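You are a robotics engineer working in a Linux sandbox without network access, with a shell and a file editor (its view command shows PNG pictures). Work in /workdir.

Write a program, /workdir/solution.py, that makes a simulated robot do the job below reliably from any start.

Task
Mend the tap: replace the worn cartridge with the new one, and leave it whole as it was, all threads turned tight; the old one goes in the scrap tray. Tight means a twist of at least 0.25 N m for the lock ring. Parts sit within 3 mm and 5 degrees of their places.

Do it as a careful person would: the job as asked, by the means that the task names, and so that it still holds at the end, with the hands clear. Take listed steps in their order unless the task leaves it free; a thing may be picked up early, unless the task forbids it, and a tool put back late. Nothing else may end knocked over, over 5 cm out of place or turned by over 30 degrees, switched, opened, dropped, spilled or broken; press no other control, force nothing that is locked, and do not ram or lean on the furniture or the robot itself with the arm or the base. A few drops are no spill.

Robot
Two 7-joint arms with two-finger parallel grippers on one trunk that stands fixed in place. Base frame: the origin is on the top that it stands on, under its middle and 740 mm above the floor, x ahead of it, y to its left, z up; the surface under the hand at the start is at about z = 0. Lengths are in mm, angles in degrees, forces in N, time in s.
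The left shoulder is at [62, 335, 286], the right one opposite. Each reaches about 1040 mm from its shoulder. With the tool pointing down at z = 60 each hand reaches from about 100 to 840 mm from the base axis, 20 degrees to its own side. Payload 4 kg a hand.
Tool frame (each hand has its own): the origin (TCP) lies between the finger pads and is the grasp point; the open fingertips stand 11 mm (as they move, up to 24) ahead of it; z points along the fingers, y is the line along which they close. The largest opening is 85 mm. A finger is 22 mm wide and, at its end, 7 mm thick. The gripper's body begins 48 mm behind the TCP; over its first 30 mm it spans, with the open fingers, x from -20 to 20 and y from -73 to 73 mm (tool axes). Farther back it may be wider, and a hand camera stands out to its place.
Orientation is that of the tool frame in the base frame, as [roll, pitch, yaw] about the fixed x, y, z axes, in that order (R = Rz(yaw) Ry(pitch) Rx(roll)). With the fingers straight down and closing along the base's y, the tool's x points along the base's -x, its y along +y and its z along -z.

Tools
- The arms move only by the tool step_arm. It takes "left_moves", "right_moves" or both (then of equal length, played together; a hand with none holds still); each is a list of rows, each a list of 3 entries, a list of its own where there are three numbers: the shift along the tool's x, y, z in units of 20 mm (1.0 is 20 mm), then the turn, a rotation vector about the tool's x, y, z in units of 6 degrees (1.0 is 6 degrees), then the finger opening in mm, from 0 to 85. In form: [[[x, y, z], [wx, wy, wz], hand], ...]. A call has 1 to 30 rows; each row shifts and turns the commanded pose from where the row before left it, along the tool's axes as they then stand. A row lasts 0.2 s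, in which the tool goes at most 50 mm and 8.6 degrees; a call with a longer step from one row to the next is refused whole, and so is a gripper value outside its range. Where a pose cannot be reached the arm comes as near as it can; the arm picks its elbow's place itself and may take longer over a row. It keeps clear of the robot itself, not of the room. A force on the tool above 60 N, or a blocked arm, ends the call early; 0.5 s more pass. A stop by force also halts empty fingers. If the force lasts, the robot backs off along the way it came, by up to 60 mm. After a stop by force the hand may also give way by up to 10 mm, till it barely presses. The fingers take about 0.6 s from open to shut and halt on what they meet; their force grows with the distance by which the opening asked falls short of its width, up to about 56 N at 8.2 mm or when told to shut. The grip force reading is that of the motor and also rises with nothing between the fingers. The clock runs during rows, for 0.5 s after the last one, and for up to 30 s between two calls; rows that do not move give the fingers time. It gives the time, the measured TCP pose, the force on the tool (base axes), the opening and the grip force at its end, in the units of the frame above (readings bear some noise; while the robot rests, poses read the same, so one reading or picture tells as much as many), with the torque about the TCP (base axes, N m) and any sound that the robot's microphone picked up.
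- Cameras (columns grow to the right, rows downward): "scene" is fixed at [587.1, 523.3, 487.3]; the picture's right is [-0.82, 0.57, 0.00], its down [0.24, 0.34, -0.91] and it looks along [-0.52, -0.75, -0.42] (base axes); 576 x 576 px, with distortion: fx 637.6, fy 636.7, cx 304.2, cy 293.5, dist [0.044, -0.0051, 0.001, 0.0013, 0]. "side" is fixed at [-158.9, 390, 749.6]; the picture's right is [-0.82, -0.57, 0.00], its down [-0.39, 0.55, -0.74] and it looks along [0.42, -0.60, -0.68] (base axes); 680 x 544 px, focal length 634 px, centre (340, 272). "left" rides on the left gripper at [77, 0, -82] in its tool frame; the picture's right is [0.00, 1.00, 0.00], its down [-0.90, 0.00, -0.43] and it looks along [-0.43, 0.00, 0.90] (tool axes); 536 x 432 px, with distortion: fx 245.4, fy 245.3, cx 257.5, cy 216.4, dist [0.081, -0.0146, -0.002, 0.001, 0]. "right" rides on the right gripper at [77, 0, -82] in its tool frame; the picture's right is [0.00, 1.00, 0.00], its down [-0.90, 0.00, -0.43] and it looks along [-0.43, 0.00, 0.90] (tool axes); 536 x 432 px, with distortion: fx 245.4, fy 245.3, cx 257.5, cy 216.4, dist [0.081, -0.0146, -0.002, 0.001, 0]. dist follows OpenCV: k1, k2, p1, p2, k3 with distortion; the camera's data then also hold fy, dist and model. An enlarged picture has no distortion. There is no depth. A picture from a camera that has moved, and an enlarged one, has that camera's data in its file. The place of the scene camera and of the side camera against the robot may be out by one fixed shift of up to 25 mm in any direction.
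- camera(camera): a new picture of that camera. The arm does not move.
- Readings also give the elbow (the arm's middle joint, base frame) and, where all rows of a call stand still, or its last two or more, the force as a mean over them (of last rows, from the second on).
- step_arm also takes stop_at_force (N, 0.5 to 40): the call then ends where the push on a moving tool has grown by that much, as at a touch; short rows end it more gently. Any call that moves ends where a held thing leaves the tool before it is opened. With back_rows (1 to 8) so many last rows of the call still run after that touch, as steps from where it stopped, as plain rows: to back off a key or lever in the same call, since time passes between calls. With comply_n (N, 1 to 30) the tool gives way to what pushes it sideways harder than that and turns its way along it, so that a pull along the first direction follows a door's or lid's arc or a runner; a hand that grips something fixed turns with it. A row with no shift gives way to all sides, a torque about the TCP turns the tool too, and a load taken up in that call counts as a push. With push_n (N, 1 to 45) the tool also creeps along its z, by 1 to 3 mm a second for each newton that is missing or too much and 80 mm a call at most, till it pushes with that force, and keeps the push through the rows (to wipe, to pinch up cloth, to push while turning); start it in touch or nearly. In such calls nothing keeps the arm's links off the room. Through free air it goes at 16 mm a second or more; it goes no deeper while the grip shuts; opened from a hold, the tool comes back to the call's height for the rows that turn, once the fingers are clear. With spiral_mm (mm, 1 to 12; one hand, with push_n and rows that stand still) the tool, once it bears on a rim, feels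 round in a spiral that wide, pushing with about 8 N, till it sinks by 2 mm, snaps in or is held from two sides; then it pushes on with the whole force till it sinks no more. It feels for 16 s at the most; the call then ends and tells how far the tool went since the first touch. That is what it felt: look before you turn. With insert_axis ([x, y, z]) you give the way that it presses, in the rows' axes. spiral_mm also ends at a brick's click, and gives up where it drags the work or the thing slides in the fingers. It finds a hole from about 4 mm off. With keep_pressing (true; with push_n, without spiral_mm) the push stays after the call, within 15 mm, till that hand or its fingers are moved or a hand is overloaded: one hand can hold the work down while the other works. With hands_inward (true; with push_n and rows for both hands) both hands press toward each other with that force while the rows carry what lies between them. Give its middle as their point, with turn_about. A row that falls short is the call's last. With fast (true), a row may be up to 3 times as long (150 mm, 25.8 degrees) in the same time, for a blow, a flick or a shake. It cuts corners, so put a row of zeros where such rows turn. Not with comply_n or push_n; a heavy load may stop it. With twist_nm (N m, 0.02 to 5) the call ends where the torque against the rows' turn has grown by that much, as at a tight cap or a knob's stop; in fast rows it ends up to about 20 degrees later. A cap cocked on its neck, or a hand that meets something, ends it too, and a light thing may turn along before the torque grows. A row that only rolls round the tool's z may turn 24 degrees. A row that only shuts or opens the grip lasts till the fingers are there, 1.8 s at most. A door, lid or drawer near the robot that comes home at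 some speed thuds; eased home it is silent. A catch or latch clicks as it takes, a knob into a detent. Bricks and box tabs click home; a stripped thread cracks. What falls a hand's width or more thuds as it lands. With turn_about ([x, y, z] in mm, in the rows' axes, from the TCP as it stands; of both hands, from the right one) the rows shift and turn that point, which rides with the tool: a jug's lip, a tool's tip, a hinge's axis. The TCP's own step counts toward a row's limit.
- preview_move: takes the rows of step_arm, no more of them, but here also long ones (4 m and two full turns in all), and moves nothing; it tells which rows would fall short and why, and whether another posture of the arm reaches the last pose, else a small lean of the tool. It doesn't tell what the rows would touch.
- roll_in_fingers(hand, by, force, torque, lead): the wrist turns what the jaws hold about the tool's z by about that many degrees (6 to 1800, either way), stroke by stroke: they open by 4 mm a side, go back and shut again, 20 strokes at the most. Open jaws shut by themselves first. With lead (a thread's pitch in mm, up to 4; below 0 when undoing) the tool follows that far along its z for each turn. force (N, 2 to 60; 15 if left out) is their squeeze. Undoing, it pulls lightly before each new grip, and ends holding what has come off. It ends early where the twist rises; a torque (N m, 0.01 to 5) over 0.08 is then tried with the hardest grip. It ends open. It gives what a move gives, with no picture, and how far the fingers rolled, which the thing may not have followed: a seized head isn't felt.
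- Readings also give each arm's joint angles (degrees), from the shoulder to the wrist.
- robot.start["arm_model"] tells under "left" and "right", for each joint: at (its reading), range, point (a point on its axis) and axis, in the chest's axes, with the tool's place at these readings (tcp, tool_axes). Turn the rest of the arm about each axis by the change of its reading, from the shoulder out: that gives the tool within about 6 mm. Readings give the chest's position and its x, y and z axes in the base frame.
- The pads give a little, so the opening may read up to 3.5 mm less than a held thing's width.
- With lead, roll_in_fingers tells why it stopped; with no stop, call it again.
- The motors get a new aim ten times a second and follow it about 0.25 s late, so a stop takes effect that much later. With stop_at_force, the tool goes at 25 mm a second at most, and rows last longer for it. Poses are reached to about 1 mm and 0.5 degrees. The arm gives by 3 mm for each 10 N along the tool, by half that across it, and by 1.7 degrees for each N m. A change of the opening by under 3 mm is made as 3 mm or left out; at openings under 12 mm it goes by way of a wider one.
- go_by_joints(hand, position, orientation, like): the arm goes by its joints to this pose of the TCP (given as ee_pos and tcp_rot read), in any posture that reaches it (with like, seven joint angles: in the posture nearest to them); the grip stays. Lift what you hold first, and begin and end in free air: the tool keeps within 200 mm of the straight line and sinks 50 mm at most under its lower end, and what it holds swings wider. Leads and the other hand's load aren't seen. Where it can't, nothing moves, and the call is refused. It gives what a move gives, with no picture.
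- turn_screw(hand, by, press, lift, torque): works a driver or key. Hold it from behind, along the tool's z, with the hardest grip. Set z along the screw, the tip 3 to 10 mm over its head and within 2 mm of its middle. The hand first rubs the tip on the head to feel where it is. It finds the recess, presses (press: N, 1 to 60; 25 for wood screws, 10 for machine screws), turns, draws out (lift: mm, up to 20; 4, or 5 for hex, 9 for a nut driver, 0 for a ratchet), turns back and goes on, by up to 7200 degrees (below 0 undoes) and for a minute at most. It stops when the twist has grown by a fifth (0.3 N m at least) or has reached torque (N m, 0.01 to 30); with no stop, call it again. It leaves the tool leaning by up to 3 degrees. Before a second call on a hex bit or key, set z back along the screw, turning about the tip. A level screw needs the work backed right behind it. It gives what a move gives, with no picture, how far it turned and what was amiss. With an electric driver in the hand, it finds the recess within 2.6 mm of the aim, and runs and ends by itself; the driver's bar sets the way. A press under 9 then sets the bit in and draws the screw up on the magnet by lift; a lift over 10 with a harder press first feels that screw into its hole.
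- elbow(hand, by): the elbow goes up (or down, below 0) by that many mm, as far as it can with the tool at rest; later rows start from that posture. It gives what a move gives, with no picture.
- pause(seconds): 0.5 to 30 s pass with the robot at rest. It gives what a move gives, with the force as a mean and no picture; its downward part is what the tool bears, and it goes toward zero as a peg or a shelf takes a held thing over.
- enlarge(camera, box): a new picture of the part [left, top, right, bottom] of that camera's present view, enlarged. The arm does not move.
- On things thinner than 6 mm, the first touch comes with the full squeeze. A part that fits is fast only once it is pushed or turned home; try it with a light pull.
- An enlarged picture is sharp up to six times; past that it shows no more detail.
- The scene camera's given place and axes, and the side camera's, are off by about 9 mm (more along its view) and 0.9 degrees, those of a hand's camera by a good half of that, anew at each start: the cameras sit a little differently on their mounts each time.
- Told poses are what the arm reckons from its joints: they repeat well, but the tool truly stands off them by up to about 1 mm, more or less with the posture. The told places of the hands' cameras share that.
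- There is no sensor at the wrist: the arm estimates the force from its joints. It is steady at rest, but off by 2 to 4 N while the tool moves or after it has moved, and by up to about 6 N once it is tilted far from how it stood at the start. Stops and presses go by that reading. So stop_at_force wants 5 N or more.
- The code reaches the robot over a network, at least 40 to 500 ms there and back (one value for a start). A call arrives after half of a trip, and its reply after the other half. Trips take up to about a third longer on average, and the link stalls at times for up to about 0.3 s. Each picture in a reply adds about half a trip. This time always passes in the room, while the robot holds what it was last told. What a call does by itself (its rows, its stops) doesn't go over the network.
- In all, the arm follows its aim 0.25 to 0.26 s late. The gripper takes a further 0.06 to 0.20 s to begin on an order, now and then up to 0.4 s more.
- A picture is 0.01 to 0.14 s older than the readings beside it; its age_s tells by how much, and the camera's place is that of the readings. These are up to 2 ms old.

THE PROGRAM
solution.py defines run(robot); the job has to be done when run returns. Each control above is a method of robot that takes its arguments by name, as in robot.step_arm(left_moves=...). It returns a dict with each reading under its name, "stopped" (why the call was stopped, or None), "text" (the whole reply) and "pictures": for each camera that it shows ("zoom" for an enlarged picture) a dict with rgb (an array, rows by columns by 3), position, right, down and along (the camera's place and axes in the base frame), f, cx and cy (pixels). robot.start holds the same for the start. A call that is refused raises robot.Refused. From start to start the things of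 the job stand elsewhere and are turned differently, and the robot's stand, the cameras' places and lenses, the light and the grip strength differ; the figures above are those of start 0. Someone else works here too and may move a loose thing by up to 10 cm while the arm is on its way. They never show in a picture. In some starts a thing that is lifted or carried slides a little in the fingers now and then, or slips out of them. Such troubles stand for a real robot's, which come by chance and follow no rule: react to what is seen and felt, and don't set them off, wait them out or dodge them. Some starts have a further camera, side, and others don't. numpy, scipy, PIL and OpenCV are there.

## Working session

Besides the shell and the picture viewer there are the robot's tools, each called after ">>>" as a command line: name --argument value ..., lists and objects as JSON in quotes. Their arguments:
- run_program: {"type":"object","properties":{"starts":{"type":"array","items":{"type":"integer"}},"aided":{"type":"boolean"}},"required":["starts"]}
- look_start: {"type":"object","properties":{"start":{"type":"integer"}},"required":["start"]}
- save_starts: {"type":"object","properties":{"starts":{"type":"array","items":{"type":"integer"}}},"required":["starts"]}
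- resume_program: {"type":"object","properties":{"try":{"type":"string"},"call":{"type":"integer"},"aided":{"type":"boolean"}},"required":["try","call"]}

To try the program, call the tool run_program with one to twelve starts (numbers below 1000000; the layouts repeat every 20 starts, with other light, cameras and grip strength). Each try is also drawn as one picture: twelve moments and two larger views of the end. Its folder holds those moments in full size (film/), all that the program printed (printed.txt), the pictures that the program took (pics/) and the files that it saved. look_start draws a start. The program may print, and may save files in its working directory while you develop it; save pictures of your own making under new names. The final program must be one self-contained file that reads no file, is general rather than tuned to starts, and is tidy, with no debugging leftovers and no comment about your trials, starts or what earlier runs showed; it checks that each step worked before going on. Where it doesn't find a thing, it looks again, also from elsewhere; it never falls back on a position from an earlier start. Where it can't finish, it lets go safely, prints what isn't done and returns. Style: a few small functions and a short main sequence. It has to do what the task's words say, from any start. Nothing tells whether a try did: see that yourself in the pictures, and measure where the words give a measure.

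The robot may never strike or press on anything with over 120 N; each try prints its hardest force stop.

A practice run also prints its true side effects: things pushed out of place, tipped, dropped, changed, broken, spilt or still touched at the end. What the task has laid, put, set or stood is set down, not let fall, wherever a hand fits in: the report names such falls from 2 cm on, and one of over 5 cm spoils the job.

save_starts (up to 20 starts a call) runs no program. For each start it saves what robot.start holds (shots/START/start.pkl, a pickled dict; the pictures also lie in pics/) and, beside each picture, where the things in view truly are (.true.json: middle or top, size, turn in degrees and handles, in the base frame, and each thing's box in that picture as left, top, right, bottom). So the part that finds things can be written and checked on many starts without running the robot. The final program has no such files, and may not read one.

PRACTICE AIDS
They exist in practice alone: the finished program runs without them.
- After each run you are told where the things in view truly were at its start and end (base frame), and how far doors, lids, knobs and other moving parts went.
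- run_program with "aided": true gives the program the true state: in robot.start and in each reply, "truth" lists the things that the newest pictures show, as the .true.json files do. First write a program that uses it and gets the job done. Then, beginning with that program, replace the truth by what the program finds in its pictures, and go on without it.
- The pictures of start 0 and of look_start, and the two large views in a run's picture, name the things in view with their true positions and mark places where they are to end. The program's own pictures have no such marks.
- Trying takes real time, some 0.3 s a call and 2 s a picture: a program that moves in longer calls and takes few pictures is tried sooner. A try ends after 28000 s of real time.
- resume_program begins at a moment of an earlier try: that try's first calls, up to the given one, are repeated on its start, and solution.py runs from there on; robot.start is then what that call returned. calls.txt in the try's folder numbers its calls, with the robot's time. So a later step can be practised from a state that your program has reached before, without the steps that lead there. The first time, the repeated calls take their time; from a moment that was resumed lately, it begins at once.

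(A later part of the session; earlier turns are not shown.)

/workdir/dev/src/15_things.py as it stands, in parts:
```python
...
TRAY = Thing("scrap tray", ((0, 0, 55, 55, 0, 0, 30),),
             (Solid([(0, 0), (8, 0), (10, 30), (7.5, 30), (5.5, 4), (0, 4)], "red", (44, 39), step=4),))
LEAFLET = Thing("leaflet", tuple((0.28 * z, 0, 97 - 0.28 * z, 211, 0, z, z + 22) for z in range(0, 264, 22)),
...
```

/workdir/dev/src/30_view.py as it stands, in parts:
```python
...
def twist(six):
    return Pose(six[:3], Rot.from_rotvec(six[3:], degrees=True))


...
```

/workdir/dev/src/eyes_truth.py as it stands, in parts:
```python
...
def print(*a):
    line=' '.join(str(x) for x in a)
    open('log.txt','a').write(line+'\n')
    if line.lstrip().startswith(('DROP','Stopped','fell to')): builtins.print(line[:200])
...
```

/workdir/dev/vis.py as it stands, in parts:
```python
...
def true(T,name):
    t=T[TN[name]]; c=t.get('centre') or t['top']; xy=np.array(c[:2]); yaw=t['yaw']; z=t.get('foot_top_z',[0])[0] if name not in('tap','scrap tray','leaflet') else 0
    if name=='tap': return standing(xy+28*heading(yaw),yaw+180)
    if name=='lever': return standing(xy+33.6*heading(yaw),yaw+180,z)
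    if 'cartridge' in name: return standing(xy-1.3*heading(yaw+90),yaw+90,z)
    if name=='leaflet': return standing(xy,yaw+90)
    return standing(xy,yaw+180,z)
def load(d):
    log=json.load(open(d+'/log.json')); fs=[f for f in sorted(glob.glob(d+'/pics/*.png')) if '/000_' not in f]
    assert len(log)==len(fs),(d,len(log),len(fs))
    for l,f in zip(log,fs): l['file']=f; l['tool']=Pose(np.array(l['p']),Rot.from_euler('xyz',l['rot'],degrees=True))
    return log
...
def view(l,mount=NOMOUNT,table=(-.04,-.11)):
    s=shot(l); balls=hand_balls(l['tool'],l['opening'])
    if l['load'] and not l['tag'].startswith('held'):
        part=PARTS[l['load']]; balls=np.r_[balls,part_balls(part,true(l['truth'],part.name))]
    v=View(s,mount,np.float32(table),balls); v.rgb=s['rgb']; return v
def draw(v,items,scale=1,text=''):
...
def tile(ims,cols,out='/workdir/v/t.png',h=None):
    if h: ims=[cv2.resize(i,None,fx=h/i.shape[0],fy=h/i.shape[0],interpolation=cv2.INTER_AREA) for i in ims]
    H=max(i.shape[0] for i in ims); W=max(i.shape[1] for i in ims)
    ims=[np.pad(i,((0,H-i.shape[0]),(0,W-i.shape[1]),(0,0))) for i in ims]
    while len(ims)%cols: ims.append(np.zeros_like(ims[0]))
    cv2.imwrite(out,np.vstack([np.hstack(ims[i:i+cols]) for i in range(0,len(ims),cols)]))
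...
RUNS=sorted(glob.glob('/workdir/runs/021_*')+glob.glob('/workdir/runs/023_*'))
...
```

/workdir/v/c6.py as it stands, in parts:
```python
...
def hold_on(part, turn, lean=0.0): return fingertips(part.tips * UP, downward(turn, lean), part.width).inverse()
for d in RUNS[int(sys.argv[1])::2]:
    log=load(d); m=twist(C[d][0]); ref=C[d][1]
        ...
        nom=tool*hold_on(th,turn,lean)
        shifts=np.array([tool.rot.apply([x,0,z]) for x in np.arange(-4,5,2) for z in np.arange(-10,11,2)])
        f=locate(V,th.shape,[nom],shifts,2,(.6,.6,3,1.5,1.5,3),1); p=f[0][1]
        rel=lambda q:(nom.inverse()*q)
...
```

```bash
cd /workdir; export OMP_NUM_THREADS=1 OPENBLAS_NUM_THREADS=1; sed -i 's/for x in np.arange(-4,5,2)/for x in [0]/; s/np.arange(-10,11,2)/np.arange(-10,11,1.)/' v/c6.py
python3 v/c6.py 0 > v/a.txt & python3 v/c6.py 1; wait; cat v/a.txt
```

```text
111 24 worn cartridge slid [0.6 0.1 2. ] true [-0.1 -0.3 -0.8] err [0.6 0.4 2.8 0.2 0.1 0.2] tilt 0 0.76 0
111 42 lever slid [-0.2  0.3  0.1] true [0.4 0.4 1.1] err [-0.5 -0.1 -1.  -0.2 -0.4 -2.3] tilt 0 0.69 0
114 13 lever slid [0.1 0.  1.8] true [-0.6  0.6  6.8] err [ 0.7 -0.6 -5.  -0.5 -0.2  0.8] tilt 4 0.55 0
114 22 worn cartridge slid [-0.3 -0.1 -2. ] true [-0.4 -0.1  0.2] err [ 0.1 -0.  -2.3 -0.6 -0.1 -1. ] tilt 0 0.81 0
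122 18 dome slid [ 0.3 -0.5  2.4] true [ 0.8 -1.6 -0.2] err [-0.5  1.2  2.6 -1.4 -0.4  0.1] tilt 0 0.59 0
135 13 lever slid [-0.2  0.1 -0.4] true [-0.7 -0.4 -0.1] err [ 0.5  0.5 -0.3  0.5  0.5 -0.4] tilt 0 0.47 0
lever 20 mean [ 0.06  0.06 -0.41 -0.08 -0.1  -0.09  0.66] std [0.56 0.54 1.28 0.39 0.32 0.78 0.06] min agr 0.47
dome 19 mean [ 0.1  -0.12  0.56 -0.13 -0.19 -0.01  0.67] std [0.62 0.56 0.68 0.5  0.35 0.06 0.04] min agr 0.59
lock ring 20 mean [ 0.17 -0.04  0.29 -0.08 -0.07 -0.    0.72] std [0.73 0.5  0.68 0.43 0.43 0.08 0.02] min agr 0.68
worn cartridge 11 mean [ 0.29  0.07 -0.07 -0.23 -0.21 -0.07  0.78] std [0.59 0.53 1.51 0.27 0.31 0.45 0.02] min agr 0.73
new cartridge 10 mean [ 0.12 -0.09  0.18 -0.03  0.05 -0.22  0.73] std [0.44 0.7  1.03 0.33 0.17 0.42 0.04] min agr 0.66
102 22 worn cartridge slid [-0.3  0.2  4.2] true [-1.2  0.1  8. ] err [ 0.8  0.  -3.7 -0.1 -0.  -0.3] tilt 1 0.75 0
104 24 worn cartridge slid [-0.3 -0.5 -2.2] true [-1.8  0.4  1.5] err [ 1.5 -0.9 -3.8 -0.2 -1.   0.9] tilt 0 0.69 0
112 16 dome slid [-0.2  0.4  0.2] true [-2.6  0.3  0.3] err [ 2.5  0.1 -0.2  0.2  0.4 -0. ] tilt 0 0.67 0
112 36 dome slid [0.2 0.2 2.9] true [3.3 0.2 0.2] err [-3.1 -0.1  2.7 -2.1  0.3  0. ] tilt 0 0.62 0
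109 21 lock ring slid [0.4 0.4 0.6] true [-0.3  0.   1.7] err [ 0.7  0.4 -1.1  1.6  0.6 -0.1] tilt 3 0.78 0
109 24 worn cartridge slid [-0.3 -0.5 -1.7] true [-1.1 -0.6  1. ] err [ 0.8  0.1 -2.7 -0.4 -0.   0.4] tilt 0 0.73 0
118 24 worn cartridge slid [-0.3  0.2 -2.4] true [-0.8 -0.4 -0. ] err [ 0.5  0.6 -2.3 -1.  -0.2  0.4] tilt 1 0.79 0
120 33 new cartridge slid [-0.5  0.1 -1.8] true [-1.2  0.4  0.7] err [ 0.7 -0.3 -2.4 -0.1  0.1 -0.2] tilt 0 0.69 10
lever 21 mean [ 0.33  0.16  0.33  0.16 -0.08 -0.42  0.67] std [0.55 0.48 0.72 0.3  0.38 0.7  0.02] min agr 0.63
dome 22 mean [ 0.04 -0.07  0.17  0.09  0.05 -0.01  0.69] std [0.96 0.54 0.71 0.53 0.34 0.07 0.03] min agr 0.62
lock ring 22 mean [-0.02 -0.11  0.46  0.22  0.   -0.06  0.72] std [0.55 0.45 0.7  0.43 0.36 0.07 0.02] min agr 0.69
worn cartridge 11 mean [ 0.27  0.07 -1.25 -0.2  -0.15 -0.05  0.77] std [0.75 0.46 1.67 0.3  0.37 0.55 0.04] min agr 0.69
new cartridge 11 mean [ 0.04  0.06 -0.44  0.26  0.1  -0.35  0.75] std [0.61 0.28 1.01 0.37 0.33 0.48 0.05] min agr 0.65
```

```bash
cd /workdir; export OMP_NUM_THREADS=1 OPENBLAS_NUM_THREADS=1; sed -i 's/(.6,.6,3,1.5,1.5,3),1)/eval(sys.argv[2]),1)/; s/RUNS\[int(sys.argv\[1\])::2\]/RUNS/; s/^tile.*//' v/c6.py
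python3 v/c6.py 0 "(1.2,1.2,3,1,1,3)" > v/a.txt & python3 v/c6.py 1 "(2,2,2,1,1,3)"; wait; cat v/a.txt
```

```text
102 22 worn cartridge slid [-0.5  0.2  4.8] true [-1.2  0.1  8. ] err [ 0.6  0.1 -3.2 -0.1 -0.1 -0.2] tilt 1 0.77 0
104 24 worn cartridge slid [-1.  -1.5 -1.4] true [-1.8  0.4  1.5] err [ 0.8 -1.9 -2.9 -0.5  0.3 -0. ] tilt 0 0.77 0
112 16 dome slid [-0.2  0.6  0.2] true [-2.6  0.3  0.3] err [ 2.4  0.2 -0.1  0.3  0.1 -0. ] tilt 0 0.68 0
109 21 lock ring slid [ 1.2  0.6 -0.3] true [-0.3  0.   1.7] err [ 1.5  0.6 -2.   0.6  0.3 -0. ] tilt 3 0.74 0
111 42 lever slid [-0.3  0.4  0.3] true [0.4 0.4 1.1] err [-0.7  0.  -0.8 -0.1 -0.1 -2.3] tilt 0 0.69 0
114 13 lever slid [ 0.3 -0.   1.6] true [-0.6  0.6  6.8] err [ 0.9 -0.6 -5.2 -0.2 -0.2  0.7] tilt 4 0.55 0
135 13 lever slid [-1.   0.1  0.2] true [-0.7 -0.4 -0.1] err [-0.3  0.5  0.3  0.2  0.1 -0.5] tilt 0 0.48 0
lever 41 mean [ 0.11  0.15  0.05 -0.03  0.01 -0.29  0.67] std [0.65 0.64 1.05 0.17 0.18 0.82 0.04] min agr 0.48
dome 41 mean [ 0.17 -0.12  0.25  0.01 -0.03 -0.03  0.69] std [0.74 0.63 0.43 0.17 0.17 0.07 0.03] min agr 0.64
lock ring 42 mean [ 0.12 -0.08  0.31 -0.04  0.   -0.02  0.73] std [0.68 0.57 0.57 0.21 0.18 0.06 0.02] min agr 0.69
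worn cartridge 22 mean [ 0.14 -0.02 -0.27 -0.15 -0.07 -0.13  0.78] std [0.69 0.73 1.3  0.28 0.24 0.36 0.02] min agr 0.73
new cartridge 21 mean [-0.08  0.04  0.12  0.07  0.07 -0.25  0.74] std [0.62 0.62 0.7  0.37 0.19 0.39 0.05] min agr 0.66
102 22 worn cartridge slid [-0.5  0.2  4.9] true [-1.2  0.1  8. ] err [ 0.6  0.1 -3.1 -0.  -0.1 -0.2] tilt 1 0.77 0
104 24 worn cartridge slid [-0.9 -1.4 -1.5] true [-1.8  0.4  1.5] err [ 0.9 -1.8 -3.  -0.5  0.1  0.1] tilt 0 0.76 0
112 16 dome slid [-0.3  0.5  0.2] true [-2.6  0.3  0.3] err [ 2.4  0.2 -0.1  0.2  0.1 -0. ] tilt 0 0.68 0
109 21 lock ring slid [ 1.   0.5 -0.1] true [-0.3  0.   1.7] err [ 1.3  0.5 -1.8  0.7  0.3  0. ] tilt 3 0.73 0
111 42 lever slid [-0.3  0.4  0.2] true [0.4 0.4 1.1] err [-0.7  0.  -0.9 -0.1 -0.2 -2.3] tilt 0 0.69 0
114 13 lever slid [0.2 0.  1.7] true [-0.6  0.6  6.8] err [ 0.8 -0.6 -5.2 -0.2 -0.2  0.6] tilt 4 0.55 0
135 13 lever slid [-0.7  0.1 -0. ] true [-0.7 -0.4 -0.1] err [-0.   0.5  0.   0.3  0.1 -0.4] tilt 0 0.47 0
lever 41 mean [ 0.14  0.14  0.03 -0.02 -0.01 -0.28  0.67] std [0.6  0.62 1.04 0.18 0.18 0.81 0.04] min agr 0.47
dome 41 mean [ 0.14 -0.11  0.29 -0.   -0.03 -0.02  0.68] std [0.75 0.61 0.48 0.22 0.18 0.07 0.03] min agr 0.59
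lock ring 42 mean [ 0.11 -0.08  0.32 -0.03 -0.   -0.02  0.73] std [0.66 0.55 0.59 0.22 0.19 0.06 0.02] min agr 0.69
worn cartridge 22 mean [ 0.2  -0.01 -0.45 -0.18 -0.09 -0.11  0.78] std [0.67 0.69 1.23 0.25 0.22 0.37 0.02] min agr 0.72
new cartridge 21 mean [-0.04  0.03  0.04  0.08  0.06 -0.25  0.74] std [0.58 0.61 0.73 0.35 0.19 0.39 0.05] min agr 0.65
```

```bash
cd /workdir; export OMP_NUM_THREADS=1 OPENBLAS_NUM_THREADS=1; cat > v/c9.py <<'E'
import sys; sys.path.insert(0,'/workdir/dev')
from vis import *
C=pickle.load(open('v/cal.pkl','rb')); ims=[]
for k in ('101','105','116','122','114','135'):
    d=[r for r in RUNS if r.endswith(k)][0]; log=load(d); l=[l for l in log if l['tag']=='table_scrap tray'][0]; v=view(l,twist(C[d][0]),C[d][1]); tp=true(l['truth'],TRAY.name)
    ims.append(draw(v,[(TRAY.shape,tp)],1.2,k))
print(l['truth']['faucet scrap'],l['truth'].get('scrap tray'))
tile(ims,3)
E
python3 v/c9.py
```

```text
{'name': 'faucet scrap', 'top': [220.0, 295.0, 4.0], 'size': [104.0, 94.0], 'yaw': -90.0} {'name': 'scrap tray', 'centre': [220.0, 295.0, 15.0], 'size': [110.0, 100.0, 30.0], 'yaw': -90.0, 'tilt': 0, 'foot_top_z': [0.0, 30.0]}
```

View /workdir/v/t.png

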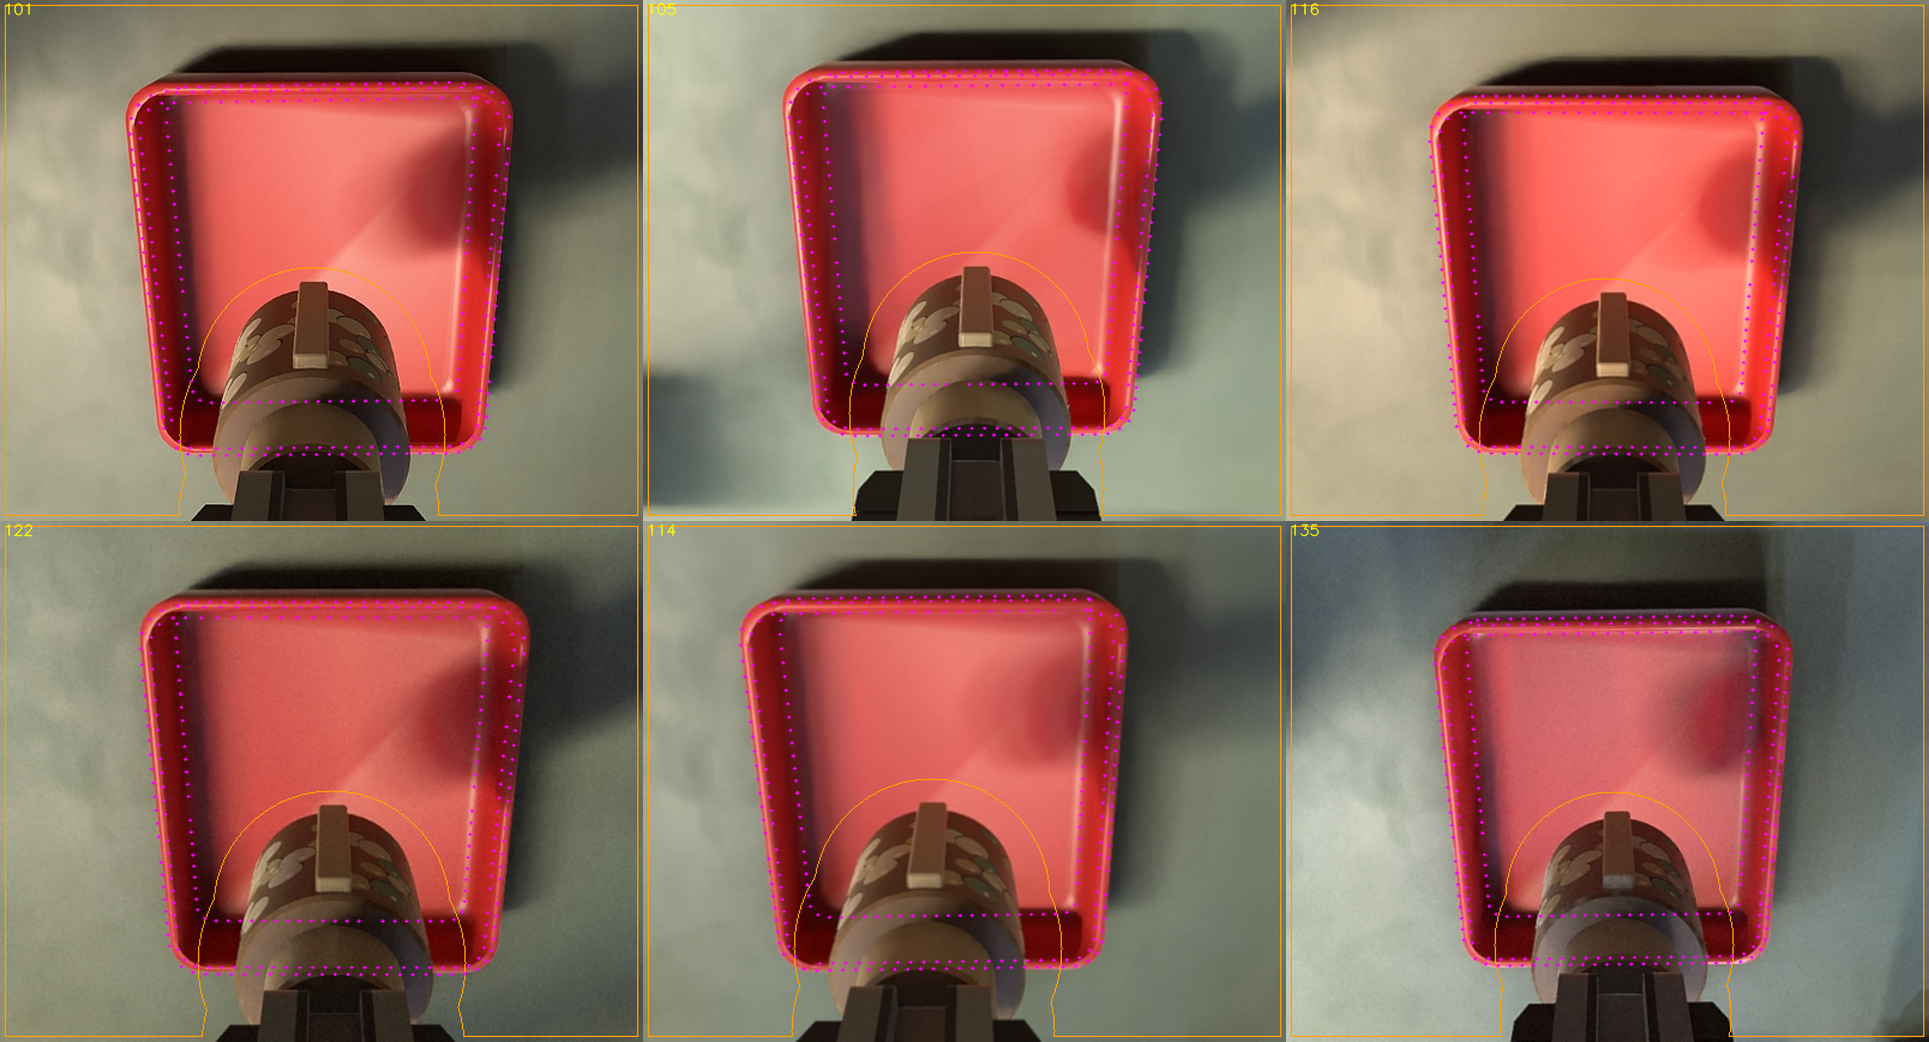

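```bash
cd /workdir; export OMP_NUM_THREADS=1 OPENBLAS_NUM_THREADS=1; sed -i 's/Solid(\[(0, 0), (8, 0), (10, 30), (7.5, 30), (5.5, 4), (0, 4)\], "red", (44, 39), step=4)/Solid([(0, 0), (10, 0), (10, 29), (7, 29), (7, 4), (0, 4)], "red", (45, 40), step=4)/' dev/src/15_things.py; for k in 100 102 114 117 120 122; do d=$(ls -d runs/02[13]_start$k); echo == $d; grep -B3 -A3 DROP $d/log.txt $d/printed.txt -h | cut -c1-220 | head -9; done; python3 - <<'E'
import sys; sys.path.insert(0,'dev')
from vis import *
ims=[]
for k in ('100','117','122'):
    d=[r for r in RUNS if r.endswith(k)][0]; log=load(d)
    for l in log:
        if l['tag'] in('drop0','drop1','drop2'): ims.append(cv2.imread(l['file']))
tile(ims,3)
E
```

```text
== runs/021_start100
   !! 79.2 [ 241.  -102.6  201.3] ['stopped in row 1 (right hand): the held thing left the tool; the commanded pose is now the measured one']
   SLID 79.2 lever [-2.2  0.1  0.2 -1.5  0. ] hand [ 241.  -102.6  201.3] op 9.6 2.8
the lever slipped out of the fingers
   DROP lever 79.2 [ 241.  -102.6  201.3]
   fell to {'name': 'tap lever', 'centre': [236.0, -67.0, 121.0], 'size': [115.0, 48.0, 37.0], 'yaw': -99.0, 'tilt': 64, 'foot_top_z': [59.0, 183.0]}
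   fell to {'name': 'tap lever', 'centre': [236.0, -67.0, 121.0], 'size': [115.0, 48.0, 37.0], 'yaw': -99.0, 'tilt': 64, 'foot_top_z': [59.0, 183.0]}
Stopped: not upright on the table. Not done: park the lever, park the dome, park the lock ring, scrap the worn cartridge, fit the new cartridge, fit the lock ring, fit the dome, fit the lever
== runs/021_start102
   !! 445.9 [ 299.2 -179.7  154.8] ['stopped in row 4 (right hand): the held thing left the tool; the commanded pose is now the measured one']
   SLID 445.9 lever [  8.5  46.9 130.2  46.1  17. ] hand [ 299.2 -179.7  154.8] op 0.0 30.9
the lever slipped out of the fingers
   DROP lever 445.9 [ 299.2 -179.7  154.8]
   MOVED 448.1 tap lever [274.0, -226.0, 20.0] 46.0 -> [283.0, -227.0, 18.0] 56.0 0 hand [ 299.1 -179.4  154.3]
   fell to {'name': 'tap lever', 'centre': [283.0, -227.0, 18.0], 'size': [115.0, 48.0, 37.0], 'yaw': 56.0, 'tilt': 0, 'foot_top_z': [0.0, 37.0]}
pick_up 451.3 ['lever'] [-53.4 -11.5 -69.9 104.4 -11.4  79.5 -14. ]
== runs/023_start114
   !! 336.7 [ 399.8 -239.1  172.2] ['stopped in row 4 (right hand): the held thing left the tool; the commanded pose is now the measured one']
   SLID 336.7 lock ring [ 1.700e+00  2.040e+01  1.498e+02 -1.000e-01  0.000e+00] hand [ 399.8 -239.1  172.2] op 0.0 20.2
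the lock ring slipped out of the fingers
   DROP lock ring 336.7 [ 399.8 -239.1  172.2]
   fell to {'name': 'lock ring', 'centre': [381.0, -247.0, 8.0], 'size': [50.0, 50.0, 15.0], 'yaw': 111.0, 'tilt': 0, 'foot_top_z': [0.0, 15.0]}
pick_up 341.7 ['lock ring'] [ 17.2   5.8   2.7  95.9  -0.2  78.1 -83.6]
fit 353.5 [] [ 15.3  29.6   1.7 127.2  -3.2  23.3 -80. ]
--
   DROP lock ring 336.7 [ 399.8 -239.1  172.2]
== runs/023_start117
   !! 292.0 [ 235.8 -235.3  236.2] ['stopped in row 4 (right hand): the held thing left the tool; the commanded pose is now the measured one']
   SLID 292.0 new cartridge [ 48.2  56.8 165.3  18.   90. ] hand [ 235.8 -235.3  236.2] op 0.0 47.7
the new cartridge slipped out of the fingers
   DROP new cartridge 292.0 [ 235.8 -235.3  236.2]
   fell to {'name': 'new cartridge', 'centre': [270.0, -282.0, 19.0], 'size': [35.0, 38.0, 71.0], 'yaw': 38.0, 'tilt': 90, 'foot_top_z': [-5.0, 43.0]}
   fell to {'name': 'new cartridge', 'centre': [270.0, -282.0, 19.0], 'size': [35.0, 38.0, 71.0], 'yaw': 38.0, 'tilt': 90, 'foot_top_z': [-5.0, 43.0]}
Stopped: not upright on the table. Not done: fit the new cartridge, fit the lock ring, fit the dome, fit the lever
--
   DROP new cartridge 292.0 [ 235.8 -235.3  236.2]
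== runs/023_start120
pick_up 343.8 ['new cartridge'] [69.5 33.4 -3.3 87.6  2.4 58.9 16.5]
   !! 356.1 [ 119.8 -146.   112.5] ['stopped in row 3 (right hand): the held thing left the tool; the commanded pose is now the measured one']
the new cartridge slipped out of the fingers
   DROP new cartridge 356.1 [ 119.8 -146.   112.5]
   fell to {'name': 'new cartridge', 'centre': [120.0, -152.0, 36.0], 'size': [35.0, 38.0, 71.0], 'yaw': 157.0, 'tilt': 0, 'foot_top_z': [0.0, 71.0]}
pick_up 361.4 ['new cartridge'] [ 68.   -8.3  -1.9 110.6  -0.9  87.5  -4.1]
fit 373.5 [] [ 69.4  13.8  -0.6 138.3  -0.8  37.9  -2.2]
--
   DROP new cartridge 356.1 [ 119.8 -146.   112.5]
== runs/023_start122
   !! 410.0 [121.4 -98.4 261.1] ['heard: thud', 'stopped in row 6 (right hand): the held thing left the tool; the commanded pose is now the measured one']
   SLID 410.0 new cartridge [ 100.5  -37.2  166.2 -120.6   86. ] hand [121.4 -98.4 261.1] op 0.0 38.7
the new cartridge slipped out of the fingers
   DROP new cartridge 410.0 [121.4 -98.4 261.1]
   MOVED 412.2 new cartridge [112.0, -63.0, 20.0] 167.0 -> [66.0, -22.0, 17.0] -35.0 90 hand [121.3 -98.5 261. ]
   fell to {'name': 'new cartridge', 'centre': [66.0, -22.0, 17.0], 'size': [35.0, 38.0, 71.0], 'yaw': -35.0, 'tilt': 90, 'foot_top_z': [-8.0, 42.0]}
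Stopped: no clear way for the hand. Not done: fit the new cartridge, fit the lock ring, fit the dome, fit the lever
--
   DROP new cartridge 410.0 [121.4 -98.4 261.1]grep: runs/021_start100/log.txt: No such file or directory
grep: runs/021_start102/log.txt: No such file or directory
```

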